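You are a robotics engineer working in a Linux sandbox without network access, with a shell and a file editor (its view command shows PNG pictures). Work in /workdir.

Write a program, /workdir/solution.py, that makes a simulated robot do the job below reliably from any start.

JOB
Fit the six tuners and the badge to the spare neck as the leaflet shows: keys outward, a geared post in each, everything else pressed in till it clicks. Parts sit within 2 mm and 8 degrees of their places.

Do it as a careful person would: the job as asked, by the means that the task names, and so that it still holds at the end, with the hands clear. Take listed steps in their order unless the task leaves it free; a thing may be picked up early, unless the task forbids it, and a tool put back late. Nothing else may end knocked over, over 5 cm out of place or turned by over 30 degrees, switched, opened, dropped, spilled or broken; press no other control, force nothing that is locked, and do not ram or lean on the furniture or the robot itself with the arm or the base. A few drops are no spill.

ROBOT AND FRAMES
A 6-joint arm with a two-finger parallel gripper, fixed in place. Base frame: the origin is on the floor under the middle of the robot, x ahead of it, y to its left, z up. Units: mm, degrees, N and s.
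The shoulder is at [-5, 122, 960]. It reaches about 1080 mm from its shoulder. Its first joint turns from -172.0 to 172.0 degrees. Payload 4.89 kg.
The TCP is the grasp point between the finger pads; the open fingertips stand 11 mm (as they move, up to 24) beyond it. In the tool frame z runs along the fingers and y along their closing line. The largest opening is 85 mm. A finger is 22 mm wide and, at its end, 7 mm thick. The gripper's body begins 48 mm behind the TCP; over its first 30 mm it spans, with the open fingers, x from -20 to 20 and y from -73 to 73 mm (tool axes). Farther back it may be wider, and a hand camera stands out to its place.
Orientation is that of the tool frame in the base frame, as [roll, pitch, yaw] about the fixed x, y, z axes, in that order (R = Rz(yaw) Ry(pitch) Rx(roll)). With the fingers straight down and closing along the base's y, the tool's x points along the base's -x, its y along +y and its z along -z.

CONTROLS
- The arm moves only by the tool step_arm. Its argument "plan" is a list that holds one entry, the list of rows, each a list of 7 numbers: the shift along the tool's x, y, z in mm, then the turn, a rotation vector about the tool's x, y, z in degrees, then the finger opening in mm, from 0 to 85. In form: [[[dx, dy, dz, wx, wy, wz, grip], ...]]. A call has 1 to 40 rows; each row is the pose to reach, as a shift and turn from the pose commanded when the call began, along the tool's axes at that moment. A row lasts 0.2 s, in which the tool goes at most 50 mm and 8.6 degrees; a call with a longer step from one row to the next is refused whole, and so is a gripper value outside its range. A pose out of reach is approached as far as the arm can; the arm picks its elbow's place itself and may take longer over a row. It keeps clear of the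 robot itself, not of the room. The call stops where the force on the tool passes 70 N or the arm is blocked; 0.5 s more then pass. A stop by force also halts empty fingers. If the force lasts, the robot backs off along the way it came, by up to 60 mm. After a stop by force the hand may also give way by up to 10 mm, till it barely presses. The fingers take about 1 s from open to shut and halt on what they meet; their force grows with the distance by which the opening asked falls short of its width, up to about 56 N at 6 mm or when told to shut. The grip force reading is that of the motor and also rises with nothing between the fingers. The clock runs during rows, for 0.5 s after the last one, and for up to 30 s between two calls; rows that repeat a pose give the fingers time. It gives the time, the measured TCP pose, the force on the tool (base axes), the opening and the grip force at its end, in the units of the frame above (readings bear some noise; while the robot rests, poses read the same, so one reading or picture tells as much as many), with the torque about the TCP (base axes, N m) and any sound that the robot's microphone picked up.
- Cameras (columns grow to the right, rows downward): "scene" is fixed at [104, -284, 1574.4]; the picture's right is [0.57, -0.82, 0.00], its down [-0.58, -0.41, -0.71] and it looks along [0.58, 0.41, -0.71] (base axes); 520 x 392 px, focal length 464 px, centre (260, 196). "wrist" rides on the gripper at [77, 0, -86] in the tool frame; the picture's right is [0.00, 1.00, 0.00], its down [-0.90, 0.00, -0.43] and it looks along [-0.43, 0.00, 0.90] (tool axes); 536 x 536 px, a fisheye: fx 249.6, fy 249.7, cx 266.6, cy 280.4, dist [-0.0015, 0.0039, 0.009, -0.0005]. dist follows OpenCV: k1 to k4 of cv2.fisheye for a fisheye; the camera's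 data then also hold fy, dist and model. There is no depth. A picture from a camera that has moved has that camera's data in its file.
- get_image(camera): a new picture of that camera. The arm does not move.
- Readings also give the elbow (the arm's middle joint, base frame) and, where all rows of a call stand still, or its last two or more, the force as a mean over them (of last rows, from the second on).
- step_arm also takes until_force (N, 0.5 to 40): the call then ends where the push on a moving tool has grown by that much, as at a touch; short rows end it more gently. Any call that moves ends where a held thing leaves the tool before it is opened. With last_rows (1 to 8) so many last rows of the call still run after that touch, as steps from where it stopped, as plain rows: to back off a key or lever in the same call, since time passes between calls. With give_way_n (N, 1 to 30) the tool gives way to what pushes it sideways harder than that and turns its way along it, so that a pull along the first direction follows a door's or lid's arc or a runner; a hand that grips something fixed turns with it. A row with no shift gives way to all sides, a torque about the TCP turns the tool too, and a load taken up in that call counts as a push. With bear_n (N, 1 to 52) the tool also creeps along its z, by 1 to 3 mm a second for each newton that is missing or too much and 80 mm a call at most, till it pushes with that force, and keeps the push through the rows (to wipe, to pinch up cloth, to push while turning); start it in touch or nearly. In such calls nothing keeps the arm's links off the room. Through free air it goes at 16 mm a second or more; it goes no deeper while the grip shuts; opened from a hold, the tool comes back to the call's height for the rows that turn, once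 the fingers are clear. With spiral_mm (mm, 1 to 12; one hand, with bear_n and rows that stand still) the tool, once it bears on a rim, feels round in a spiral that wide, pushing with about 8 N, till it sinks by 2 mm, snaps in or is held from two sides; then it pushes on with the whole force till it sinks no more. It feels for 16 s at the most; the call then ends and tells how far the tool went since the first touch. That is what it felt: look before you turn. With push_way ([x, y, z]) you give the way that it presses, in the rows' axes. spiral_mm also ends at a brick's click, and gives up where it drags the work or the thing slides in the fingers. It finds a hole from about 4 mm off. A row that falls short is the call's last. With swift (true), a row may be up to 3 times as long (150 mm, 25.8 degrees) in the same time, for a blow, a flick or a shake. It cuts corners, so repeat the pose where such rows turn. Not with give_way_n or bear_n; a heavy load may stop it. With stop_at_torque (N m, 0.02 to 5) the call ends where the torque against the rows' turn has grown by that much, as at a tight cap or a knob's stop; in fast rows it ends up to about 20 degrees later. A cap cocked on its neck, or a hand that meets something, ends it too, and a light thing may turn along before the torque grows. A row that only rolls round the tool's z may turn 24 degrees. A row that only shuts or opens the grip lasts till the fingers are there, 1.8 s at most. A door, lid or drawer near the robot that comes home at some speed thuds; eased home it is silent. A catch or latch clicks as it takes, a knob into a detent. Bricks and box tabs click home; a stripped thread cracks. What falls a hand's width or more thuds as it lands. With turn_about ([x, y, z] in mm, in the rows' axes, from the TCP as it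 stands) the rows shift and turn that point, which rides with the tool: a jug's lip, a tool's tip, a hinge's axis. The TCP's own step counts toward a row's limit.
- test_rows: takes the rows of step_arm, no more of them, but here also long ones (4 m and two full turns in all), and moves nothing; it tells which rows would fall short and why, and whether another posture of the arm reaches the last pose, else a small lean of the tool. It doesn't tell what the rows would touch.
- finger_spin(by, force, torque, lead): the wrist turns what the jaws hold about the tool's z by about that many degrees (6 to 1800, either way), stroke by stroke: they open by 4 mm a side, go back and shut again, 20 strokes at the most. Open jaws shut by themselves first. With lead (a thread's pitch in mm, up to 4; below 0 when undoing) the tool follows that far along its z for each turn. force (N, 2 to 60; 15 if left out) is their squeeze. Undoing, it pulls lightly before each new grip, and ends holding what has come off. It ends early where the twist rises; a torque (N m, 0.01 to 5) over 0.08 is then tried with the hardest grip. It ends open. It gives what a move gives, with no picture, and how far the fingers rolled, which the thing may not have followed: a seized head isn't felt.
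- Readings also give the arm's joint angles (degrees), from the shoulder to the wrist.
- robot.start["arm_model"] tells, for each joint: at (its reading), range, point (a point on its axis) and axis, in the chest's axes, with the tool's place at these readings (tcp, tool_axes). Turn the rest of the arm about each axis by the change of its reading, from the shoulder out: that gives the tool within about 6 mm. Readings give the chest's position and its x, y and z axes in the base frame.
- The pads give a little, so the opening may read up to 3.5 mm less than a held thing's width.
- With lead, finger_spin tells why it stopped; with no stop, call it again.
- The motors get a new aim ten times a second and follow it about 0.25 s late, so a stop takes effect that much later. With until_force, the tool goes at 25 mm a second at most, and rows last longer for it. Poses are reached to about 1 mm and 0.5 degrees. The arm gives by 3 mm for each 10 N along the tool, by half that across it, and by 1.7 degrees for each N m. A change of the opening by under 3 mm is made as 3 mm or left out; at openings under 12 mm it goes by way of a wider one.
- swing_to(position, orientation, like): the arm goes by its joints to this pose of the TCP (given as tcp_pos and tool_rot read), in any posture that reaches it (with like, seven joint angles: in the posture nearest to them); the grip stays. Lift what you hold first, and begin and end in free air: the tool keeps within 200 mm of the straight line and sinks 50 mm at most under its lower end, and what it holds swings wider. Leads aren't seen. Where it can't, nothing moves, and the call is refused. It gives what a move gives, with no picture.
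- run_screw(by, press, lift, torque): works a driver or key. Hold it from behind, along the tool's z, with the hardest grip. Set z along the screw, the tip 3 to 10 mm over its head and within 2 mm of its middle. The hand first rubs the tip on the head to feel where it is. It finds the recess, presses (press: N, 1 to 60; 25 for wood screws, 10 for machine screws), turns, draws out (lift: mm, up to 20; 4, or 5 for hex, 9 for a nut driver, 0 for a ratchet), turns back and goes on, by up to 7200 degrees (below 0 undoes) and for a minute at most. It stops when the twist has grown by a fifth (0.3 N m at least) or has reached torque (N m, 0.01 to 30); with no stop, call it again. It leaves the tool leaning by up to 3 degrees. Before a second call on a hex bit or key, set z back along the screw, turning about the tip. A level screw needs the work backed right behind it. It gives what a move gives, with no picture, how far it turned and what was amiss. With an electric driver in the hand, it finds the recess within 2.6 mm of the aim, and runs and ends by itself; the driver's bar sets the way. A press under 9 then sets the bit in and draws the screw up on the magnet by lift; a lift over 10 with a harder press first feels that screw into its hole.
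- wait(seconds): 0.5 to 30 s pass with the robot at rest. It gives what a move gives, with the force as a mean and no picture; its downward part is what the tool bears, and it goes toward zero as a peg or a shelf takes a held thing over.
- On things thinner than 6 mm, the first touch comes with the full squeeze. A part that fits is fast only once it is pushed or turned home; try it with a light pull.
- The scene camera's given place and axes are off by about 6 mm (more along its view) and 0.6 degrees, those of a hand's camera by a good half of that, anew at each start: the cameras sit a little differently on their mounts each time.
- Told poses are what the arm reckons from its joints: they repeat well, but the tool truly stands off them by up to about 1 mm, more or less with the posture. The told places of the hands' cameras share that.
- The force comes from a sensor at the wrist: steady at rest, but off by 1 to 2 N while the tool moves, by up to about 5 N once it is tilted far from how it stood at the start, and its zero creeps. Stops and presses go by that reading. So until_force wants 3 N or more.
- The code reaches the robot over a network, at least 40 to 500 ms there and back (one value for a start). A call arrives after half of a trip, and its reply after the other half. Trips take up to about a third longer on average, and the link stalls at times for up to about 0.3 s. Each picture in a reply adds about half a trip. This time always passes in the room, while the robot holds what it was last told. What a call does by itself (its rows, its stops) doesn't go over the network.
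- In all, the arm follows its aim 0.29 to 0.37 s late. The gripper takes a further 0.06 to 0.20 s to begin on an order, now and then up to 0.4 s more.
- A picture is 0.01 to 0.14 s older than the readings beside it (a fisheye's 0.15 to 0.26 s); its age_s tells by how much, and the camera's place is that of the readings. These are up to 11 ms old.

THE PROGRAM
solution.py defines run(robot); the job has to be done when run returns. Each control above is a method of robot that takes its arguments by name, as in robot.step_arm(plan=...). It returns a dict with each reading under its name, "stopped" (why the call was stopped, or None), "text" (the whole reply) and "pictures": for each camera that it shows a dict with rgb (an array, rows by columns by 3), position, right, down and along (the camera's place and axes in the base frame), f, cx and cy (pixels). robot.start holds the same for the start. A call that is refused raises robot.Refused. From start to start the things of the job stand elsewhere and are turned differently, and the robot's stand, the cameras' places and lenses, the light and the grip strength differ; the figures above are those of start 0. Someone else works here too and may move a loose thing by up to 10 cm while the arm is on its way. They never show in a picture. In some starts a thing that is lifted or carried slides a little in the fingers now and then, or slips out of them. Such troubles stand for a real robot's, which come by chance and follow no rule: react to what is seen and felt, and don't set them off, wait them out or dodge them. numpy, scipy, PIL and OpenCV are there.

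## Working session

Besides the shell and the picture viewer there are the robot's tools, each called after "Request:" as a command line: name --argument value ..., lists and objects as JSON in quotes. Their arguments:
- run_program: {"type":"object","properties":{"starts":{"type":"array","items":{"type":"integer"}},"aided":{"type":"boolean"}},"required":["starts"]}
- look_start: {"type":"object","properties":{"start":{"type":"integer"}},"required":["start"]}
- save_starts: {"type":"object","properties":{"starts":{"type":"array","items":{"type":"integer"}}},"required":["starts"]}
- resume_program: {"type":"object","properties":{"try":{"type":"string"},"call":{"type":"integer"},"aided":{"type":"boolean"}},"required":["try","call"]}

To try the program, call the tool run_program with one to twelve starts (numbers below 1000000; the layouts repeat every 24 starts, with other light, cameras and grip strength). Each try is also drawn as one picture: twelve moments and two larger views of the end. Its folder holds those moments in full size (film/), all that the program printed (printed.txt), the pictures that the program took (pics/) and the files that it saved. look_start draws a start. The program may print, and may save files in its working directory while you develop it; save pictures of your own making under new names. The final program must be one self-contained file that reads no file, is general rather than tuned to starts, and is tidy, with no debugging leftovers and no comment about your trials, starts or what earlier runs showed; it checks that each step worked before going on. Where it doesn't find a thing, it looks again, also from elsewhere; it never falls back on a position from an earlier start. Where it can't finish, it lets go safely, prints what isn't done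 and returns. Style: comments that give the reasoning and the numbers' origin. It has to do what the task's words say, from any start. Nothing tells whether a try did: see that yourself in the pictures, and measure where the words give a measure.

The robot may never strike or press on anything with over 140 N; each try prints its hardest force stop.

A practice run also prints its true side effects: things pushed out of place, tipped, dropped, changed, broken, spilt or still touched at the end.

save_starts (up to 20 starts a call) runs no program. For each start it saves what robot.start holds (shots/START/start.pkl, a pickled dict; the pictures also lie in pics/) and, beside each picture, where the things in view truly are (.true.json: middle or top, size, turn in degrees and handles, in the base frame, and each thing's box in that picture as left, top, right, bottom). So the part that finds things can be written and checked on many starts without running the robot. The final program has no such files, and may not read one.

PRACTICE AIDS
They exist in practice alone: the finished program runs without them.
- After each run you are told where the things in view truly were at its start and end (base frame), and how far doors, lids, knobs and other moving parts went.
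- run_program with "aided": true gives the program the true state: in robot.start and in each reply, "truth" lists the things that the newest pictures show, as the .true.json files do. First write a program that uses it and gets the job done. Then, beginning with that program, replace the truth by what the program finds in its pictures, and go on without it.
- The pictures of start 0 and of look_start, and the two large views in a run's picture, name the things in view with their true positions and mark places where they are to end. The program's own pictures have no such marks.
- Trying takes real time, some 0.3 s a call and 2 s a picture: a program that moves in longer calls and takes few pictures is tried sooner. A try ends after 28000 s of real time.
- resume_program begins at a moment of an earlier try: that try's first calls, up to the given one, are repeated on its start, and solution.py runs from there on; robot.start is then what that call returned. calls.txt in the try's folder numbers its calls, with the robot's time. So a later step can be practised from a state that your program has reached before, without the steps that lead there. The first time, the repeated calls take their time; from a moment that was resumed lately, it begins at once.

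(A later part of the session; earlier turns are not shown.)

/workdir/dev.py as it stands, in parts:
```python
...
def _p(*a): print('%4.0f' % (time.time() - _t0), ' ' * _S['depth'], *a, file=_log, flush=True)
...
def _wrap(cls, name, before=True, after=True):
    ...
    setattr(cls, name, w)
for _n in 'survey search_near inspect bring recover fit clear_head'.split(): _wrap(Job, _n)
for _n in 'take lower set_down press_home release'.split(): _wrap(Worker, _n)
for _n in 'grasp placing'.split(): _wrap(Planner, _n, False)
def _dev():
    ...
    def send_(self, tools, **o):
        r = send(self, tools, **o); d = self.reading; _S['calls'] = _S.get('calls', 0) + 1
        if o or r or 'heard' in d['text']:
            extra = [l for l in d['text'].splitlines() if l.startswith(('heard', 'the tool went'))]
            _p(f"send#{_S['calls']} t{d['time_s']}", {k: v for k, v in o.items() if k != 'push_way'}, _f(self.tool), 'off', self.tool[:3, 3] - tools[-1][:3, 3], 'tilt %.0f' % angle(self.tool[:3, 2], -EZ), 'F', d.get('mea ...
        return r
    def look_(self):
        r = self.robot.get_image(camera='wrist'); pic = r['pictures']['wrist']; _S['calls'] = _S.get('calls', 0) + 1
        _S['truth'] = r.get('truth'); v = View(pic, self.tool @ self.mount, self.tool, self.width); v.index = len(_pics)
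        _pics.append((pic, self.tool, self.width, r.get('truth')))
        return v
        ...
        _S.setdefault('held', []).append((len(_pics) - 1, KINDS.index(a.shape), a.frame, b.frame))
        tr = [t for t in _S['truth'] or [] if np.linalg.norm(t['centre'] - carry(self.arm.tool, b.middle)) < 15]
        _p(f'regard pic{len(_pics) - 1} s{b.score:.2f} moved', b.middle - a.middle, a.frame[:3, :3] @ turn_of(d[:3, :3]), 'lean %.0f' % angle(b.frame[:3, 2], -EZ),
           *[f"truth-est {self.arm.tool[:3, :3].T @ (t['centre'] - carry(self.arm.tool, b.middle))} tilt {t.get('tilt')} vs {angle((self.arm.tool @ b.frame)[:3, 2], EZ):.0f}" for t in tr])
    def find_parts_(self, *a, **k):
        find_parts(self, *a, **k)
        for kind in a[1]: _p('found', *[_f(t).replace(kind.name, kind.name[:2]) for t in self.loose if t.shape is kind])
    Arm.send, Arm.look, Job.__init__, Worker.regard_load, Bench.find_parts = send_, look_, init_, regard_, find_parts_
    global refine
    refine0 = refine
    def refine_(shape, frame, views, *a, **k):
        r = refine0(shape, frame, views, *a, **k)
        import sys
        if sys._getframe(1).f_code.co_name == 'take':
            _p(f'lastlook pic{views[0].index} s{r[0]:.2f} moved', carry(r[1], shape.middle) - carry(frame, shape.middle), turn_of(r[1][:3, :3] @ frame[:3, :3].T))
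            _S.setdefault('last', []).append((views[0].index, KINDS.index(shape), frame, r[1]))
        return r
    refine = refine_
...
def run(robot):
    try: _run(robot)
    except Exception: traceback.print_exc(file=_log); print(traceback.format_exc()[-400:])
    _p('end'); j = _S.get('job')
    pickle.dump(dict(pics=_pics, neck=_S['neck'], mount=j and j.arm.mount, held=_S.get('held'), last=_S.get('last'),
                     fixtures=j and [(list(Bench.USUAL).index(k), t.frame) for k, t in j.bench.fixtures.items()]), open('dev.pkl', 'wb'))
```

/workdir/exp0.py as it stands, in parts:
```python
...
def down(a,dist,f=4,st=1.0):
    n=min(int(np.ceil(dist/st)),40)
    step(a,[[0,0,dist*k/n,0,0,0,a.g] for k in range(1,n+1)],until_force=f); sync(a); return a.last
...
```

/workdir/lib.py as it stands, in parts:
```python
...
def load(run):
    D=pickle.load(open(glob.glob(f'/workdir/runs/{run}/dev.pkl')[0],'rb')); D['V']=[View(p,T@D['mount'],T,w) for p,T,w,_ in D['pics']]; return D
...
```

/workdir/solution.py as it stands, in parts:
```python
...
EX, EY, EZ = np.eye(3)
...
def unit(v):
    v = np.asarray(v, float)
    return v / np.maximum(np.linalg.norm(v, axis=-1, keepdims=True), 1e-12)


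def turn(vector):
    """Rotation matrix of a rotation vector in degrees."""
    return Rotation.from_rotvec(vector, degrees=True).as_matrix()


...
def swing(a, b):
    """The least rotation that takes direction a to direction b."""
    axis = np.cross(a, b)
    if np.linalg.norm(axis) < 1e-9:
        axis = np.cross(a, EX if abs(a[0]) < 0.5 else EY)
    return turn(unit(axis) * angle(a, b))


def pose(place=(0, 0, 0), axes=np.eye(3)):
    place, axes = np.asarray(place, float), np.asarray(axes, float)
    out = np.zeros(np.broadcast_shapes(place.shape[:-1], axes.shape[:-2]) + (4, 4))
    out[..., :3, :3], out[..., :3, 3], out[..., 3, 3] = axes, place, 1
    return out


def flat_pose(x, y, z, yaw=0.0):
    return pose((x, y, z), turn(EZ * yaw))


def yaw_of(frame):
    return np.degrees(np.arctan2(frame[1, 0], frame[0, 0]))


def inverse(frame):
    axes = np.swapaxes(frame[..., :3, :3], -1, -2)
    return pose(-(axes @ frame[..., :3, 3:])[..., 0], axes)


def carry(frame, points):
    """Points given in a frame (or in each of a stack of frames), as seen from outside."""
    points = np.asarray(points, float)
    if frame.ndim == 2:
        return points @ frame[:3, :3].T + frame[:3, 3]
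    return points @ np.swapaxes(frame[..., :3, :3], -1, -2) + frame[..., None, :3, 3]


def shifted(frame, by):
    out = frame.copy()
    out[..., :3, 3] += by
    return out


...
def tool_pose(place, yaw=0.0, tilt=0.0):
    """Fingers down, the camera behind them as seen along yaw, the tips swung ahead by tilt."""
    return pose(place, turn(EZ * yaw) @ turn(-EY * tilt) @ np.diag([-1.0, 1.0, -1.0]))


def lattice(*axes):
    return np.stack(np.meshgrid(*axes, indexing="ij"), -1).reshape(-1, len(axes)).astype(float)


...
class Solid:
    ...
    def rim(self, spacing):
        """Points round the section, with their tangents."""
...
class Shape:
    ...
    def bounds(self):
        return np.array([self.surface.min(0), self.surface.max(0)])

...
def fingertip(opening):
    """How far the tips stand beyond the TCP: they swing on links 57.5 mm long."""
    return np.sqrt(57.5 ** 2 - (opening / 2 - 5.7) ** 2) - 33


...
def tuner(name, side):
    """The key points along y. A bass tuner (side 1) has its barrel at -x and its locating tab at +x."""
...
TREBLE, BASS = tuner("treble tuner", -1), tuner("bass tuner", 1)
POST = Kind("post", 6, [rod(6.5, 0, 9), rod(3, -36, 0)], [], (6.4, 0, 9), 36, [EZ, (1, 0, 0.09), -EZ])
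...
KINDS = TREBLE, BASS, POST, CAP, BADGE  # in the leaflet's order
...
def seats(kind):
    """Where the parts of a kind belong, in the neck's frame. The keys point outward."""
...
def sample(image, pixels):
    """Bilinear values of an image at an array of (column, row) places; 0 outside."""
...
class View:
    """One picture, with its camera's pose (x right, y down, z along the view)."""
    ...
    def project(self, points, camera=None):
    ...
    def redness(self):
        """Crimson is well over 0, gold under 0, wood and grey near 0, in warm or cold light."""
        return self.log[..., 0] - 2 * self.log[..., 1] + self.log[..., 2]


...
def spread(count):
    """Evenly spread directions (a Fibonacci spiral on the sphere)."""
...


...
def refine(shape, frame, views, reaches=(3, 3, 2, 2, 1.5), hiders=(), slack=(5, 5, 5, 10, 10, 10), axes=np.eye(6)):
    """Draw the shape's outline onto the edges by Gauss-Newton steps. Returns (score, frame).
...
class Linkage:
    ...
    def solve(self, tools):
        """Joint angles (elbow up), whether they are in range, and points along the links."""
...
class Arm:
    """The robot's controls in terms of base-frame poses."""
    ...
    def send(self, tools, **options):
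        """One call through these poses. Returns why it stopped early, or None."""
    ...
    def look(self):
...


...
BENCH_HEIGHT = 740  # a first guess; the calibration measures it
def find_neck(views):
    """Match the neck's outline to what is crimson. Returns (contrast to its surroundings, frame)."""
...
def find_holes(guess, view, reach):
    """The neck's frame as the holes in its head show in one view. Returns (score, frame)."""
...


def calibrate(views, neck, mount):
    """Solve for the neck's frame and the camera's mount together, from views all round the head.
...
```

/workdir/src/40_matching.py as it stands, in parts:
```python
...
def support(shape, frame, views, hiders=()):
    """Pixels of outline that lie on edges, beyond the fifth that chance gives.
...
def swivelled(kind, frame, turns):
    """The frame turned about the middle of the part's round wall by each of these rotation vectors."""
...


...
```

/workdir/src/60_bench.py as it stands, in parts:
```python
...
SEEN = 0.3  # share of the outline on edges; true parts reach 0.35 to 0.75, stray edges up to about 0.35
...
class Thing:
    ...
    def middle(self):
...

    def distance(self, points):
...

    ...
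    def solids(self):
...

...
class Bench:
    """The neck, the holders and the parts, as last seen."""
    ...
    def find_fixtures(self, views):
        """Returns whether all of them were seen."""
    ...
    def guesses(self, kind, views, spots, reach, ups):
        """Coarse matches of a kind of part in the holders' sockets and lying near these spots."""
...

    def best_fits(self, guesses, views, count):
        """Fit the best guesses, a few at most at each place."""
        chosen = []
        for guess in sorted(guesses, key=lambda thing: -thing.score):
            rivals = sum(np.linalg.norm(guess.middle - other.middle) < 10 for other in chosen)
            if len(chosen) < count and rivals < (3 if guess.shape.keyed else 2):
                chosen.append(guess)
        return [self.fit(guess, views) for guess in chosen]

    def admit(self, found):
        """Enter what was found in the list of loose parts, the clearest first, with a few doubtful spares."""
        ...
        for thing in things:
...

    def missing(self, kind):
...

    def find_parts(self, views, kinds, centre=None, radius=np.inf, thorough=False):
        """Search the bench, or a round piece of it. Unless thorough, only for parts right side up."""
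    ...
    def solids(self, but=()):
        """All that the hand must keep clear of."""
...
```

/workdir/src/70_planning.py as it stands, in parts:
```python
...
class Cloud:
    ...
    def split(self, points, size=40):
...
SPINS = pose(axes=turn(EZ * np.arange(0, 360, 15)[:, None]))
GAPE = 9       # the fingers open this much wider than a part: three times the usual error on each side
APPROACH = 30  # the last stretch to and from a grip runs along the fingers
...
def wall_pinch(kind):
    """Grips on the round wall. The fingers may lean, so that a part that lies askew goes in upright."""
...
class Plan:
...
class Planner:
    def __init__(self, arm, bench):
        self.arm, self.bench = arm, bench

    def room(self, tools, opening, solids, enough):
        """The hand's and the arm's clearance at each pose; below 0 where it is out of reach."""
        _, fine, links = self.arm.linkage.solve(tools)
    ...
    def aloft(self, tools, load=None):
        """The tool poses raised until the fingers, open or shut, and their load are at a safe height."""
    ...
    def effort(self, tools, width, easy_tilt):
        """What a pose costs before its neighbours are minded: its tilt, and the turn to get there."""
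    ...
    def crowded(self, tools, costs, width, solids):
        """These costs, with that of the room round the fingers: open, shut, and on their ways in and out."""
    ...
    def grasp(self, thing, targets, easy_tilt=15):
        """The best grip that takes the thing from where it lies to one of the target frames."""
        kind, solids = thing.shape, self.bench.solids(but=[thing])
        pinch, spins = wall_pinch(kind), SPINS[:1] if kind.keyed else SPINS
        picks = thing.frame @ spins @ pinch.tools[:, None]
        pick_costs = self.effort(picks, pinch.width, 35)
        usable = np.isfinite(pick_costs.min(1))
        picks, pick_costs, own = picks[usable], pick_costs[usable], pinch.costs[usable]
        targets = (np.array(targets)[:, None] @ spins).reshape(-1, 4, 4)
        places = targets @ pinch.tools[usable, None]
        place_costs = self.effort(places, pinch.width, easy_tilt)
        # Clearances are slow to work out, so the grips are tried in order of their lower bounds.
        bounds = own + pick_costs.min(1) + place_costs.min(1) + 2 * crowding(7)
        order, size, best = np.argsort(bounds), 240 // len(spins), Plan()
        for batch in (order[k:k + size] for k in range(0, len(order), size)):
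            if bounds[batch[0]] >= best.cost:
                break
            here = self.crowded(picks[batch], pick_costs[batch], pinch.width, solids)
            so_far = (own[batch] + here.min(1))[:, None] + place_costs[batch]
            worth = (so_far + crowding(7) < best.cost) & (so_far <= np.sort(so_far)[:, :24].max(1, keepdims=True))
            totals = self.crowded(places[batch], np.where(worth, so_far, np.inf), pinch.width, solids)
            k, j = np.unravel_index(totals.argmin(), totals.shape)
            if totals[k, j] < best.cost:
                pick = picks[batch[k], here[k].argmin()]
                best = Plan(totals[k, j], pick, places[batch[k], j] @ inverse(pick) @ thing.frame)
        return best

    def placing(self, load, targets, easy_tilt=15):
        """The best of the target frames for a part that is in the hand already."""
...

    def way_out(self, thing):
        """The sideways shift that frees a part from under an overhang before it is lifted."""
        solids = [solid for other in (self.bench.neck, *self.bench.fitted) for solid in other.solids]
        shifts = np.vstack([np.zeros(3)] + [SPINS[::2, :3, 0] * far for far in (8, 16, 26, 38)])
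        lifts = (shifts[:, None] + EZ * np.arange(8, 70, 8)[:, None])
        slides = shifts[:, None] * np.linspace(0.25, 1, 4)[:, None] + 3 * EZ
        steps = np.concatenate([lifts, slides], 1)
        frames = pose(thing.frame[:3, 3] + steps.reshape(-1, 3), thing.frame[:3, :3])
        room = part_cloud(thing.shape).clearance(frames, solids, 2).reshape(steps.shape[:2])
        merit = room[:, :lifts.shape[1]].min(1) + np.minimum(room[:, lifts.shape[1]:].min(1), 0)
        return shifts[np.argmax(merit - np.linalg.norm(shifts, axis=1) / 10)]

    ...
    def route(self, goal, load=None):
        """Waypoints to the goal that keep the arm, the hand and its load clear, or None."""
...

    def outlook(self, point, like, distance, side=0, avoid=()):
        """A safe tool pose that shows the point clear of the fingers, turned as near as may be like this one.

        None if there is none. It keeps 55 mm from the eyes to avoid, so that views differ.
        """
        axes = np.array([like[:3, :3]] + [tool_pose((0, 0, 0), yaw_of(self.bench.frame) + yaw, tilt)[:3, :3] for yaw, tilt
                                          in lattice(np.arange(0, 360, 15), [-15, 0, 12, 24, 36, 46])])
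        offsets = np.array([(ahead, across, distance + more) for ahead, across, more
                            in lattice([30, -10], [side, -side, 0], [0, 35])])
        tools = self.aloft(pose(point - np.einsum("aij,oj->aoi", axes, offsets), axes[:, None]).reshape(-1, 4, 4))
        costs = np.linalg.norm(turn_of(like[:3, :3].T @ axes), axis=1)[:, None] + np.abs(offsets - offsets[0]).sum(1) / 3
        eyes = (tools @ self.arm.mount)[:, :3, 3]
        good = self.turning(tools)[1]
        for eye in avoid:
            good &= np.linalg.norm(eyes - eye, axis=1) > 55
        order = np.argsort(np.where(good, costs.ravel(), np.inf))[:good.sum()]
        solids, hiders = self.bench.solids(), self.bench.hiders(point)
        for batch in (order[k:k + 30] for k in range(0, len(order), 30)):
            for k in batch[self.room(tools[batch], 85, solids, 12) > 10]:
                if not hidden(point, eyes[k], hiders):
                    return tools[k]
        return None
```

```bash
cd /workdir; python - <<'E'
s=open('src/60_bench.py').read()
s=s.replace('''    def best_fits(self''','''    def fit_lean(self, post, views):
        """A post may lean on its neighbours, and its faint shaft draws a fit over a few degrees only."""
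        hiders = self.hiders(post.middle)
        turns = lattice(*[np.arange(-24, 25, 4)] * 2, [0]) @ post.frame[:3, :3].T
        frames = sorted(swivelled(POST, post.frame, turns), key=lambda frame: -support(POST, frame, views, hiders))
        return max((self.fit(Thing(POST, frame), views) for frame in frames[:6]), key=lambda thing: thing.score)

    def identify(self, thing, views):
        """What lies near this thing's place in close views: tuners of either hand, any way up."""
        kind, spot = thing.shape, np.array([[*thing.middle[:2], self.frame[2, 3]]])
        found = [self.fit(thing, views)]
        for rival in (TREBLE, BASS) if kind.keyed else (kind,):
            found += self.best_fits(self.guesses(rival, views, spot, 12, rival.ups), views, 6)
        best = max(found, key=lambda one: one.score * (np.linalg.norm(one.middle - thing.middle) < 25))
        return self.fit_lean(best, views) if kind is POST and best.score > 0.2 else best

    def shows_seated(self, kind, seat, views):
        """Whether a part stands in this seat, home or just short of its click."""
        if kind is POST:
            # Its gear lies flush in the cup, so only the colour tells it from the brass of an empty one.
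            top = carry(seat, np.c_[spread(60)[:, :2] * 5, np.full(60, 9)])
            return np.mean([sample(view.redness(), view.project(top)) > -0.1 for view in views]) > 0.8
        score, _ = refine(kind, shifted(seat, EZ), views, hiders=self.hiders(seat[:3, 3]),
                          slack=(0.02, 0.02, 0.5, 0.02, 0.02, 1))
        return score > SEEN

    def best_fits(self''')
open('src/60_bench.py','w').write(s)

s=open('src/70_planning.py').read()
s=s.replace('''        self.arm, self.bench = arm, bench

    def room(''','''        self.arm, self.bench = arm, bench
        self.failed = []  # tool poses of grips that did not work

    def room(''')
s=s.replace('''        usable = np.isfinite(pick_costs.min(1))
''','''        for failed in self.failed:
            alike = np.linalg.norm((picks - failed)[..., :3, :] / (0.4, 0.4, 0.4, 15), axis=-2).max(-1) < 1
            pick_costs += 10 * alike
        usable = np.isfinite(pick_costs.min(1))
''')
s=s.replace('''    def way_out(self''','''    def tamping(self, point):
        """The best upright pose in which the shut fingertips touch this point, or None."""
        tools = tool_pose(point + EZ * fingertip(0)) @ SPINS
        costs = self.crowded(shifted(tools, 4 * EZ), self.effort(shifted(tools, 4 * EZ), 0, 15), 0, self.bench.solids())
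        return tools[costs.argmin()] if costs.min() < np.inf else None

    def way_out(self''')
open('src/70_planning.py','w').write(s)
E
cat > src/75_worker.py <<'E'


# ---------------------------------------------------------------- the hand's work

class Setback(Exception):
    """A step did not work out. The job goes on once the hand is free and has looked again."""


def between_pads(kind, frame):
    """A part's frame in the tool's, once the flat pads have centred its round wall."""
    centre = np.mean(kind.wall[1:]) * EZ
    axes = swing(frame[:3, 2], frame[:3, 2] * (1, 0, 1)) @ frame[:3, :3]
    return pose(carry(frame, centre) * (1, 0, 1) - axes @ centre, axes)


class Worker:
    """Looking, taking and putting. Each step checks its outcome and raises Setback if it is wrong."""

    def __init__(self, arm, bench):
        self.arm, self.bench, self.planner = arm, bench, Planner(arm, bench)
        self.load = None  # the part in the hand, in the tool's frame
        self.lost = []    # parts that have gone astray, each where it was last known

    def check_load(self):
        if self.load and abs(self.arm.width - 2 * self.load.shape.wall[0]) > 2.5:
            raise Setback(f"the {self.load.shape.name} is not in the fingers as it should be")

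    def move(self, *goals):
        stopped = self.arm.move(*goals)
        self.check_load()
        if stopped:
            raise Setback(stopped)

    def feel(self, *goals, force=5, pace=2.0):
        """Creep through the goals until something is touched. Returns how far it fell short.

        At 2 mm a row the arm's lag lets it run on by 3 mm, which it yields under 10 N.
        """
        self.arm.move(*goals, pace=pace, until_force=force)
        self.check_load()
        return np.linalg.norm(self.arm.tool[:3, 3] - goals[-1][:3, 3])

    def press(self, force, rows=None, **options):
        """Bear straight down."""
        way = self.arm.aim[:3, :3].T @ -EZ
        self.arm.send([self.arm.aim] * 5 if rows is None else rows, bear_n=force, push_way=way.tolist(), **options)
        self.check_load()

    def travel(self, goal):
        stops = self.planner.route(goal, self.load)
        if stops is None:
            raise Setback("there is no clear way")
        self.move(*stops)

    def back_off(self):
        """From wherever a step ended, get the hand to a safe height. It keeps only a part that it holds well."""
        if self.load and abs(self.arm.width - 2 * self.load.shape.wall[0]) > 2.5:
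            self.lost.append(self.let_go())
        if self.planner.aloft(self.arm.aim, self.load)[2, 3] > self.arm.aim[2, 3] + 3:
            back = self.arm.aim if self.load else self.arm.aim @ pose(-APPROACH * EZ)
            self.arm.move(back, self.planner.aloft(back, self.load), pace=10)

    def look_at(self, point, distance=72, sides=(45, -45, 0)):
        """Views of the point, one for each of these offsets to the side, as far as they can be had."""
        views = []
        for side in sides:
            goal = self.planner.outlook(point, distance, side, [view.eye for view in views])
            stops = None if goal is None else self.planner.route(goal)
            if stops:
                self.move(*stops)
                if self.arm.opening < 85:
                    self.arm.grip(85)
                views.append(self.arm.look())
        return views

    def take(self, thing, pick):
        """Grip a loose part with the tool at pick, and lift it."""
        kind, width = thing.shape, wall_pinch(thing.shape).width
        grip = inverse(thing.frame) @ pick
        back = pick @ pose(-APPROACH * EZ)
        self.arm.grip(width + GAPE)
        self.travel(self.planner.aloft(back))
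        self.move(back)
        # A last look from this posture cancels the arm's own error, and shows if the part has been moved.
        # One view cannot tell the height, so that is kept.
        score, frame = refine(kind, thing.frame, [self.arm.look()], hiders=self.bench.hiders(thing.middle),
                              slack=(2, 2, 0.02, 0.02, 0.02, 3))
        if score < 0.4 * thing.score:
            raise Setback(f"the {kind.name} is no longer where it was")
        if self.feel(frame @ grip @ pose(-APPROACH / 2 * EZ), frame @ grip) > 3:
            raise Setback(f"the fingers met something on their way to the {kind.name}")
        self.arm.grip(0)
        self.bench.loose.remove(thing)
        self.load = Thing(kind, between_pads(kind, inverse(self.arm.tool) @ frame), thing.score)
        self.check_load()
        free = shifted(self.arm.aim, self.planner.way_out(thing) + 2 * EZ)
        if self.feel(free, self.planner.aloft(free, self.load), force=20, pace=5) > 5:
            self.lost.append(self.let_go())
            raise Setback(f"the {kind.name} is caught on something")

    def regard_load(self):
        """Measure how the part sits in the fingers, as it may have slid.

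        Only shifts across the line of sight show. The pads let it turn about their closing line and its own axis.
        """
        kind, frame = self.load.shape, self.load.frame
        view, tool = self.arm.look(), self.arm.tool
        sight = unit((self.load.middle - self.arm.mount[:3, 3]) * (1, 0, 1))
        axes = block_diag(*(tool[:3, :3] @ np.array([np.cross(EY, way), EY, way]).T for way in (sight, frame[:3, 2])))
        score, found = refine(kind, tool @ frame, [view], slack=(3, 0.1, 0.05, 0.1, 0.3, 5), axes=axes)
        self.load = Thing(kind, between_pads(kind, inverse(tool) @ found), score)

    def short_of(self, target):
        """How far the load is over this frame."""
        return (self.arm.tool @ self.load.frame - target)[2, 3]

    def lower(self, target):
        """Bring the load over the target frame, and down until it is there or touches."""
        over = shifted(target, EZ * (self.load.shape.lead + 6))
        self.travel(self.planner.aloft(over @ inverse(self.load.frame), self.load))
        self.regard_load()
        self.feel(over @ inverse(self.load.frame), target @ inverse(self.load.frame))

    def let_go(self):
        """Open the fingers. Returns the part where it was let go."""
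        thing = Thing(self.load.shape, self.arm.tool @ self.load.frame, self.load.score)
        self.load = None
        self.arm.grip(max(wall_pinch(thing.shape).width, self.arm.width) + GAPE)
        return thing

    def insert(self, target, force, within):
        """Get the load into its hole, to within so many mm of the target frame, feeling round for it if need be."""
        for spiral in (3, 5):
            snaps = self.arm.snaps
            self.lower(target)
            if self.short_of(target) > 3 or self.load.shape is not POST:
                self.press(force, spiral_mm=spiral)
            if self.arm.snaps > snaps or self.short_of(target) < within:
                return
            self.back_off()
        raise Setback(f"the {self.load.shape.name} does not go in")

    def set_aside(self, target):
        """Lay the load on the bench, or stand a post in the rack."""
        if self.load.shape is POST and self.planner.height(target, POST) > 3:
            self.insert(target, 10, 26)
        else:
            self.lower(target)
        self.bench.loose.append(self.let_go())
        self.back_off()

    def tamp(self, kind, seat):
        """Press a part home with the shut fingertips, as a grip slides before a stiff fit gives."""
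        touch = self.planner.tamping(carry(seat, EZ * kind.bounds[1, 2]))
        if touch is None:
            raise Setback(f"there is no room to press the {kind.name} home")
        self.arm.grip(0)
        self.travel(self.planner.aloft(shifted(touch, 10 * EZ)))
        self.feel(touch)
        snaps = self.arm.snaps
        # The fits take up to 45 N.
        self.press(52)
        self.back_off()
        if self.arm.snaps == snaps:
            raise Setback(f"the {kind.name} does not click")
E
cat > src/80_job.py <<'E'


# ---------------------------------------------------------------- the job

def locate(arm):
    """Find the neck and calibrate the hand's camera on it. Returns (the neck's frame, the views taken)."""
    def look_from(neck, eye, yaw=0, tilt=0):
        goal = neck @ tool_pose((0, 0, 0), yaw, tilt)
        goal[:3, 3] = carry(neck, eye) - goal[:3, :3] @ arm.mount[:3, 3]
        if not arm.linkage.solve(goal)[1]:
            return []
        stopped = arm.move(goal)
        if stopped:
            raise Setback(stopped)
        return [arm.look()]

    # The neck's contrast is 0.45 or more; the red carpet reaches 0.25.
    contrast, neck = find_neck([View(picture) for picture in arm.robot.start["pictures"].values()])
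    for along in (60, -40, 160):
        if contrast < 0.3:
            neck = flat_pose(*(arm.linkage.base + (700, along, 0))[:2], BENCH_HEIGHT)
        contrast, neck = find_neck(look_from(neck, (-120, along, 320)) or [arm.look()])
        if contrast < 0.3:
            continue
        views = []
        for yaw, tilt, height in ((0, 0, 210), (60, 22, 175), (75, 0, 195), (140, 0, 195), (0, -12, 220),
                                  (-140, 0, 195), (-75, 0, 195), (-60, 22, 175), (0, 25, 165)):
            views += look_from(neck, turn(EZ * yaw) @ (-45 - 1.5 * tilt, 0, height) - 15 * EY, yaw, tilt)
        holes = max((find_holes(neck, view, 60) for view in views[:3]), key=lambda found: found[0])[1]
        solution = calibrate(views, flat_pose(*holes[:3, 3], yaw_of(holes)), arm.mount)
        if solution:
            neck, arm.mount = solution
            return neck, views
    raise Setback("the neck was not found")


class Job:
    def __init__(self, arm, neck):
        self.arm, self.bench = arm, Bench(neck)
        self.worker = Worker(arm, self.bench)
        self.planner = self.worker.planner
        self.tried = []  # where parts have been tried so far

    def sweep(self, points):
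        """One view of each of these points of the bench that lies in the open."""
        return [view for point in points[self.bench.free(points)] for view in self.worker.look_at(point, 135, [0])]

    def survey(self, views=(), kinds=KINDS, thorough=False):
        """Look the whole bench over, in rows close enough for every place to show in several views."""
        views, ys = list(views), np.arange(-330, 500, 135)
        for rows in ([(-65, ys[::-1]), (-195, ys)], [(65, ys[::-1]), (180, ys)]):
            for x, row in rows:
                views += self.sweep(carry(self.bench.frame, lattice([x], row, [0])))
            # The far rows pass near the leaflet, so it is looked for before them too.
            self.bench.find_fixtures(views)
        self.bench.find_parts(views, kinds, thorough=thorough)

    def search_for(self, thing):
        """Look for a part, lying any way, within 130 mm of where it was: it may have been moved by 100."""
        bench = self.bench
        x, y, _ = carry(inverse(bench.frame), thing.middle)
        spots = carry(bench.frame, lattice([x - 70, x + 70], [y - 100, y, y + 100], [0]))
        views = self.worker.look_at(carry(bench.frame, (x, y, 20)), 90, (45, -45)) + self.sweep(spots)
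        bench.find_parts(views, [thing.shape], thing.middle, 130, thorough=True)

    def inspect(self, thing):
        """Look closely from three sides. Returns the part as it really lies."""
        self.tried.append(thing.middle)
        found = self.bench.identify(thing, self.worker.look_at(thing.middle))
        self.bench.loose.remove(thing)
        self.bench.admit([found])
        if found.shape is not thing.shape or found not in self.bench.loose:
            self.worker.lost.append(thing)
            raise Setback(f"there is no {thing.shape.name} where one was expected")
        return found

    def choose(self, kind):
        """The clearest loose part of this kind, those that have been tried in vain last."""
        if not any(thing.shape is kind for thing in self.bench.loose):
            self.survey(kinds=[kind], thorough=True)
        things = [thing for thing in self.bench.loose if thing.shape is kind]
        if not things:
            raise Setback(f"no {kind.name} is to be seen")
        return min(things, key=lambda thing: sum(np.linalg.norm(thing.middle - place) < 10 for place in self.tried)
                   - thing.score)

    def plan_aside(self, thing):
        plans = (self.planner.grasp(thing, targets, 35) for targets in self.planner.rests(thing.shape))
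        return next((plan for plan in plans if plan.cost < np.inf), Plan())

    def take(self, thing, plan):
        if plan.cost == np.inf:
            raise Setback(f"there is no room to grip the {thing.shape.name}")
        self.planner.failed.append(plan.pick)
        self.worker.take(thing, plan.pick)
        self.planner.failed.pop()

    def move_aside(self, thing, plan):
        self.take(thing, plan)
        self.worker.set_aside(plan.target)

    def seat_load(self, seat, target):
        """Put the part in the hand into its seat, and see it home."""
        worker, kind, snaps = self.worker, self.worker.load.shape, self.arm.snaps
        # A post drops home once its shaft is well in the bore. A click is due 2 mm short of the seat;
        # 30 N is what a grip can push without sliding.
        worker.insert(target, *((10, 17) if kind is POST else (30, 3.5)))
        thing = worker.let_go()
        worker.back_off()
        if self.arm.snaps > snaps:
            self.bench.fitted.append(Thing(kind, seat))
        elif not (self.finish(kind, seat, [self.arm.look()]) or self.finish(kind, seat, worker.look_at(seat[:3, 3]))):
            worker.lost.append(thing)
            raise Setback(f"the {kind.name} is not in its seat")

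    def finish(self, kind, seat, views):
        """If the views show a part in the seat, press it home where it needs that. Returns whether they do."""
        if not self.bench.shows_seated(kind, seat, views):
            return False
        if kind is not POST:
            self.worker.tamp(kind, seat)
        self.bench.fitted.append(Thing(kind, seat))
        return True

    def bring(self, thing, seat, detour):
        """Fit the part, or, if that is harder by more than the detour's cost, set it aside for a better grip."""
        # The fingers are wider than the cup, so they let a post go with its gear just over the rim.
        plan = self.planner.grasp(thing, [shifted(seat, EZ * 10.5 * (thing.shape is POST))])
        aside = self.plan_aside(thing) if plan.cost > detour + 5 else Plan()
        if aside.cost + detour < plan.cost:
            self.move_aside(thing, aside)
        else:
            self.take(thing, plan)
            self.seat_load(seat, plan.target)

    def tidy_up(self, attempt):
        """After a setback: free the hand, and look for what has gone astray."""
        worker = self.worker
        if worker.load:
            rests = list(self.planner.rests(worker.load.shape))[attempt % 2:]
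            plans = (self.planner.placing(worker.load, targets, 35) for targets in rests)
            plan = next((plan for plan in plans if plan.cost < np.inf), None)
            if plan is None:
                raise Setback(f"there is no place for the {worker.load.shape.name}")
            worker.set_aside(plan.target)
        while worker.lost:
            thing = worker.lost.pop()
            if self.bench.missing(thing.shape) > 0:
                self.search_for(thing)

    def persist(self, step, done, tries):
        """Repeat a step until it is done, recovering from setbacks. Returns whether it got done."""
        for attempt in range(tries):
            try:
                self.tidy_up(attempt)
                if not done():
                    step(attempt)
                if done():
                    return True
            except Setback as setback:
                print(f"Setback: {setback}.")
                self.worker.back_off()
        return False

    def covered(self):
        """The loose parts that would be hard to grip under the fitted keys."""
        bench, fitted = self.bench, self.bench.fitted
        bench.fitted = [Thing(kind, bench.frame @ seat) for kind in (TREBLE, BASS) for seat in seats(kind)]
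        near = [thing for thing in bench.loose
                if min(tuner.distance(np.r_[thing.middle[:2], tuner.middle[2]]) for tuner in bench.fitted) < 35]
        things = [thing for thing in near if self.plan_aside(thing).cost > 12]
        bench.fitted = fitted
        return things

    def clear_head(self):
        def step(_):
            thing = self.inspect(min(self.covered(), key=lambda thing: self.plan_aside(thing).cost))
            self.move_aside(thing, self.plan_aside(thing))

        self.persist(step, lambda: not self.covered(), 6)

    def fit(self, kind, seat):
        def step(attempt):
            if not (attempt and self.finish(kind, seat, self.worker.look_at(seat[:3, 3]))):
                self.bring(self.inspect(self.choose(kind)), seat, 10 + 3 * attempt)

        count = len(self.bench.fitted)
        if not self.persist(step, lambda: len(self.bench.fitted) > count, 12):
            raise Setback(f"a {kind.name} could not be fitted")

    def do(self, views):
        self.survey(views)
        self.clear_head()
        for kind in KINDS:
            for seat in seats(kind):
                self.fit(kind, self.bench.frame @ seat)


def run(robot):
    arm = Arm(robot)
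    neck, views = locate(arm)
    job = Job(arm, neck)
    job.do(views)
E
python - <<'E'
s=open('/workdir/src/70_planning.py').read()
s=s.replace('''    def outlook(self, point, like, distance, side=0, avoid=()):
        """A safe tool pose that shows the point clear of the fingers, turned as near as may be like this one.
''','''    def outlook(self, point, distance, side, avoid):
        """A safe tool pose that shows the point clear of the fingers, as nearly upright and facing the neck as may be.
''')
s=s.replace('''        axes = np.array([like[:3, :3]] + [tool_pose((0, 0, 0), yaw_of(self.bench.frame) + yaw, tilt)[:3, :3] for yaw, tilt
                                          in lattice(np.arange(0, 360, 15), [-15, 0, 12, 24, 36, 46])])
''','''        axes = np.array([tool_pose((0, 0, 0), yaw_of(self.bench.frame) + yaw, tilt)[:3, :3]
                         for yaw, tilt in lattice(np.arange(0, 360, 15), [0, -15, 12, 24, 36, 46])])
''').replace('like[:3, :3].T @ axes','axes[0].T @ axes')
open('/workdir/src/70_planning.py','w').write(s)
s=open('/workdir/dev.py').read()
s=s.replace("'survey search_near inspect bring recover fit clear_head'","'survey search_for move_aside fit'").replace("for _n in 'take lower set_down press_home release'.split(): _wrap(Worker, _n)","for _n in 'tamp set_aside'.split(): _wrap(Worker, _n)\nfor _n in 'inspect bring'.split(): _wrap(Job, _n, False)\n_wrap(Worker, 'let_go', False)")
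s=s.replace("    global refine\n","""    seated = Bench.shows_seated
    def seated_(self, kind, seat, views):
        r = seated(self, kind, seat, views); _S.setdefault('seated', []).append(([v.index for v in views], KINDS.index(kind), seat, r)); _p('seated', [v.index for v in views], r); return r
    Bench.shows_seated = seated_
    global refine
""")
s=s.replace("held=_S.get('held'),","held=_S.get('held'), seated=_S.get('seated'),")
s=s.replace("if o or r or 'heard' in d['text']:","if 'bear_n' in o or r or 'heard' in d['text']:").replace("(r or '')[:75])","(r or '').split(': ', 1)[-1][:45])").replace("l.startswith(('heard', 'the tool went'))","l.startswith('heard')")
s=s.replace("        _S['truth'] = r.get('truth');","        _S['truth'] = r.get('truth'); _S['all'] = _S.get('all', []) + [r.get('truth')];")
open('/workdir/dev.py','w').write(s)
E
cat src/*.py dev.py > solution.py; python -c "import ast;ast.parse(open('solution.py').read())"
```

```text
(no output)
```

Request:
run_program --starts '[1,2,3,4]' --aided true

```text
start 1: the program ran to its end; ended at 889 s after 389 calls; force stops 0; side effects: none; picture: runs/012_start1/film.png
truly, at the start (base frame, mm): geared post middle [553.0, 138.0, 762.0], turned 73.0 degrees; geared post middle [475.0, 118.0, 762.0], turned 153.0 degrees; geared post middle [613.0, 191.0, 762.0], turned 156.0 degrees; geared post middle [636.0, 263.0, 762.0], turned -114.0 degrees; geared post middle [664.0, 175.0, 762.0], turned -77.0 degrees; geared post middle [791.0, 298.0, 762.0], turned -113.0 degrees; treble tuner middle [608.0, 651.0, 750.0], turned 90.0 degrees; treble tuner middle [660.0, 364.0, 749.0], turned -99.0 degrees; treble tuner middle [466.0, 399.0, 750.0], turned -174.0 degrees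; bass tuner middle [607.0, 722.0, 752.0], turned 130.0 degrees; bass tuner middle [665.0, 547.0, 750.0], turned 77.0 degrees; bass tuner middle [665.0, 458.0, 752.0], turned 39.0 degrees; tuner cap middle [555.0, 5.0, 763.0], turned -92.0 degrees; tuner cap middle [598.0, 3.0, 763.0], turned -92.0 degrees; tuner cap middle [641.0, 1.0, 763.0], turned -92.0 degrees; tuner cap middle [684.0, 0.0, 763.0], turned -92.0 degrees
truly, at the end (base frame, mm): geared post middle [737.0, 250.0, 781.0], turned 91.0 degrees; geared post middle [693.0, 206.0, 781.0], turned 178.0 degrees; geared post middle [737.0, 206.0, 781.0], turned 157.0 degrees; geared post middle [693.0, 250.0, 781.0], turned -102.0 degrees; geared post middle [557.0, 56.0, 766.0], turned -92.0 degrees; geared post middle [737.0, 294.0, 781.0], turned -129.0 degrees; treble tuner middle [754.0, 247.0, 792.0], turned -89.0 degrees; treble tuner middle [754.0, 203.0, 792.0], turned -89.0 degrees; treble tuner middle [754.0, 291.0, 792.0], turned -89.0 degrees; bass tuner middle [676.0, 290.0, 792.0], turned -90.0 degrees; bass tuner middle [676.0, 247.0, 792.0], turned -90.0 degrees; bass tuner middle [676.0, 202.0, 792.0], turned -89.0 degrees; tuner cap middle [555.0, 4.0, 763.0], turned -92.0 degrees; tuner cap middle [598.0, 3.0, 763.0], turned -92.0 degrees; tuner cap middle [641.0, 1.0, 763.0], turned -92.0 degrees; tuner cap middle [684.0, 0.0, 763.0], turned -92.0 degrees
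Setback: there is no post where one was expected.
  return _methods._mean(a, axis=axis, dtype=dtype,
  ret = ret.dtype.type(ret / rcount)
Setback: there is no post where one was expected.
Setback: there is no room to grip the post.
Setback: there is no post where one was expected.
Setback: there is no room to grip the post.
Setback: there is no room to grip the post.
Setback: there is no room to grip the post.
Setback: there is no room to grip the post.
Setback: there is no room to grip the post.
Setback: there is no room to grip the post.
Setback: there is no room to grip the post.
Setback: there is no room to grip the post.
b.do(views)
    ~~~~~~^^^^^^^
  File "solution.py", line 1662, in do
    self.fit(kind, self.bench.frame @ seat)
    ~~~~~~~~^^^^^^^^^^^^^^^^^^^^^^^^^^^^^^^
  File "solution.py", line 1694, in w
    try: r = fn(self, *a, **k)
             ~~^^^^^^^^^^^^^^^
  File "solution.py", line 1655, in fit
    raise Setback(f"a {kind.name} could not be fitted")
<run_path>.Setback: a post could not be fitted

start 2: the program ran to its end; ended at 1108 s after 557 calls; force stops 0; side effects: none; picture: runs/012_start2/film.png
truly, at the start (base frame, mm): geared post middle [525.0, -55.0, 762.0], turned 105.0 degrees; geared post middle [846.0, 105.0, 762.0], turned -56.0 degrees; geared post middle [685.0, 124.0, 762.0], turned -10.0 degrees; geared post middle [838.0, 255.0, 762.0], turned 134.0 degrees; geared post middle [832.0, -192.0, 762.0], turned -39.0 degrees; geared post middle [606.0, 32.0, 762.0], turned -95.0 degrees; treble tuner middle [692.0, 368.0, 750.0], turned 76.0 degrees; treble tuner middle [608.0, 543.0, 752.0], turned 133.0 degrees; treble tuner middle [529.0, 54.0, 750.0], turned 18.0 degrees; bass tuner middle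 [572.0, 401.0, 762.0], turned -90.0 degrees; bass tuner middle [676.0, 463.0, 752.0], turned 170.0 degrees; bass tuner middle [553.0, 122.0, 750.0], turned 5.0 degrees; tuner cap middle [576.0, -83.0, 763.0], turned -94.0 degrees; tuner cap middle [619.0, -86.0, 763.0], turned -94.0 degrees; tuner cap middle [662.0, -89.0, 763.0], turned -94.0 degrees; tuner cap middle [705.0, -92.0, 763.0], turned -94.0 degrees
truly, at the end (base frame, mm): treble tuner middle [804.0, 103.0, 792.0], turned -89.0 degrees; treble tuner middle [804.0, 191.0, 792.0], turned -89.0 degrees; treble tuner middle [804.0, 146.0, 792.0], turned -90.0 degrees; bass tuner middle [726.0, 103.0, 792.0], turned -91.0 degrees; bass tuner middle [726.0, 191.0, 792.0], turned -90.0 degrees; bass tuner middle [726.0, 147.0, 792.0], turned -90.0 degrees; tuner cap middle [743.0, 194.0, 803.0], turned 27.0 degrees; tuner cap middle [787.0, 150.0, 803.0], turned -110.0 degrees; tuner cap middle [743.0, 150.0, 803.0], turned 29.0 degrees; tuner cap middle [743.0, 106.0, 803.0], turned -122.0 degrees; tuner cap middle [787.0, 194.0, 803.0], turned -108.0 degrees; tuner cap middle [787.0, 106.0, 803.0], turned -121.0 degrees; pearl badge middle [765.0, 67.0, 789.0], turned 76.0 degrees; gear holder middle [685.0, -66.0, 760.0], turned -94.0 degrees; badge holder middle [610.0, 90.0, 747.0], turned -90.0 degrees; leaflet middle [1023.0, 236.0, 873.0], turned -98.0 degrees
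Setback: the treble tuner is not in the fingers as it should be.
Setback: there is no treble tuner where one was expected.
Setback: there is no treble tuner where one was expected.

start 3: the program ran to its end; ended at 555 s after 305 calls; force stops 0; side effects: tn bass1 on the floor; picture: runs/012_start3/film.png
truly, at the start (base frame, mm): geared post middle [576.0, -129.0, 762.0], turned 172.0 degrees; geared post middle [745.0, 6.0, 762.0], turned -168.0 degrees; geared post middle [911.0, 131.0, 762.0], turned -141.0 degrees; geared post middle [817.0, -179.0, 762.0], turned 87.0 degrees; geared post middle [1002.0, -91.0, 762.0], turned 109.0 degrees; geared post middle [602.0, 13.0, 762.0], turned -176.0 degrees; treble tuner middle [677.0, 472.0, 762.0], turned -90.0 degrees; treble tuner middle [752.0, 47.0, 752.0], turned -59.0 degrees; treble tuner middle [677.0, 222.0, 762.0], turned -90.0 degrees; bass tuner middle [582.0, 334.0, 750.0], turned 7.0 degrees; bass tuner middle [759.0, 406.0, 752.0], turned 28.0 degrees; bass tuner middle [590.0, 126.0, 750.0], turned -31.0 degrees; tuner cap middle [673.0, -98.0, 763.0], turned -88.0 degrees; tuner cap middle [716.0, -97.0, 763.0], turned -88.0 degrees; tuner cap middle [759.0, -95.0, 763.0], turned -88.0 degrees; tuner cap middle [802.0, -93.0, 763.0], turned -88.0 degrees
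truly, at the end (base frame, mm): geared post middle [576.0, -129.0, 762.0], turned 172.0 degrees; geared post middle [745.0, 6.0, 762.0], turned -168.0 degrees; geared post middle [911.0, 131.0, 762.0], turned -141.0 degrees; geared post middle [817.0, -179.0, 762.0], turned 87.0 degrees; geared post middle [602.0, 13.0, 762.0], turned -176.0 degrees; treble tuner middle [854.0, 146.0, 792.0], turned -91.0 degrees; treble tuner middle [854.0, 191.0, 792.0], turned -90.0 degrees; treble tuner middle [854.0, 103.0, 792.0], turned -89.0 degrees; bass tuner middle [776.0, 147.0, 792.0], turned -90.0 degrees; bass tuner middle [776.0, 102.0, 792.0], turned -89.0 degrees; tuner cap middle [673.0, -98.0, 763.0], turned -88.0 degrees; tuner cap middle [716.0, -97.0, 763.0], turned -88.0 degrees; tuner cap middle [759.0, -95.0, 763.0], turned -88.0 degrees; tuner cap middle [802.0, -93.0, 763.0], turned -88.0 degrees; tuner cap middle [845.0, -91.0, 763.0], turned -88.0 degrees; tuner cap middle [888.0, -90.0, 763.0], turned -88.0 degrees
Setback: the bass tuner is not in the fingers as it should be.
Setback: the bass tuner is not in the fingers as it should be.
array([sketch(shape, sight) for sight in (toward @ SIGHTS.T).argmax(1)])
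                      ~~~~~~^^^^^^^^^^^^^^
  File "solution.py", line 500, in sketch
    return np.hstack([points, tangents])[np.linspace(0, len(points) - 1, 110).astype(int)]
           ~~~~~~~~~~~~~~~~~~~~~~~~~~~~~^^^^^^^^^^^^^^^^^^^^^^^^^^^^^^^^^^^^^^^^^^^^^^^^^^
IndexError: index 0 is out of bounds for axis 0 with size 0

start 4: the program ran to its end; ended at 996 s after 437 calls; force stops 0; side effects: none; picture: runs/012_start4/film.png
truly, at the start (base frame, mm): geared post middle [508.0, -6.0, 762.0], turned -66.0 degrees; geared post middle [557.0, 136.0, 762.0], turned 82.0 degrees; geared post middle [715.0, 155.0, 762.0], turned -82.0 degrees; geared post middle [826.0, 301.0, 762.0], turned -29.0 degrees; geared post middle [827.0, 192.0, 762.0], turned -10.0 degrees; geared post middle [851.0, 145.0, 762.0], turned -150.0 degrees; treble tuner middle [629.0, 522.0, 762.0], turned -94.0 degrees; treble tuner middle [620.0, 372.0, 762.0], turned -94.0 degrees; treble tuner middle [614.0, 272.0, 762.0], turned -94.0 degrees; bass tuner middle [592.0, 474.0, 762.0], turned -94.0 degrees; bass tuner middle [667.0, 636.0, 752.0], turned 161.0 degrees; bass tuner middle [691.0, 260.0, 752.0], turned 168.0 degrees; tuner cap middle [566.0, -15.0, 763.0], turned -94.0 degrees; tuner cap middle [608.0, -18.0, 763.0], turned -94.0 degrees; tuner cap middle [651.0, -22.0, 763.0], turned -94.0 degrees; tuner cap middle [694.0, -25.0, 763.0], turned -94.0 degrees
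truly, at the end (base frame, mm): geared post middle [612.0, 34.0, 766.0], turned -92.0 degrees; geared post middle [743.0, 156.0, 781.0], turned -43.0 degrees; geared post middle [570.0, 37.0, 766.0], turned -29.0 degrees; treble tuner middle [804.0, 197.0, 792.0], turned -90.0 degrees; treble tuner middle [804.0, 241.0, 792.0], turned -89.0 degrees; treble tuner middle [804.0, 153.0, 792.0], turned -90.0 degrees; bass tuner middle [726.0, 153.0, 792.0], turned -91.0 degrees; bass tuner middle [726.0, 197.0, 792.0], turned -91.0 degrees; bass tuner middle [726.0, 240.0, 792.0], turned -90.0 degrees; tuner cap middle [566.0, -15.0, 763.0], turned -94.0 degrees; tuner cap middle [608.0, -18.0, 763.0], turned -94.0 degrees; tuner cap middle [651.0, -22.0, 763.0], turned -94.0 degrees; tuner cap middle [694.0, -25.0, 763.0], turned -94.0 degrees; tuner cap middle [737.0, -28.0, 763.0], turned -94.0 degrees; tuner cap middle [780.0, -32.0, 763.0], turned -94.0 degrees; pearl badge middle [668.0, 139.0, 747.0], turned 36.0 degrees
Setback: there is no post where one was expected.
  return _methods._mean(a, axis=axis, dtype=dtype,
  ret = ret.dtype.type(ret / rcount)
Setback: there is no post where one was expected.
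Setback: the post is not in the fingers as it should be.
Setback: there is no room to grip the post.
Setback: there is no room to grip the post.
Setback: there is no post where one was expected.
Setback: there is no post where one was expected.
Setback: there is no post where one was expected.
Setback: there is no post where one was expected.
Setback: there is no post where one was expected.
Setback: there is no room to grip the post.
Setback: there is no post where one was expected.
Setback: there is no post where one was expected.
Setback: there is no post where one was expected.
b.do(views)
    ~~~~~~^^^^^^^
  File "solution.py", line 1662, in do
    self.fit(kind, self.bench.frame @ seat)
    ~~~~~~~~^^^^^^^^^^^^^^^^^^^^^^^^^^^^^^^
  File "solution.py", line 1694, in w
    try: r = fn(self, *a, **k)
             ~~^^^^^^^^^^^^^^^
  File "solution.py", line 1655, in fit
    raise Setback(f"a {kind.name} could not be fitted")
<run_path>.Setback: a post could not be fitted
```

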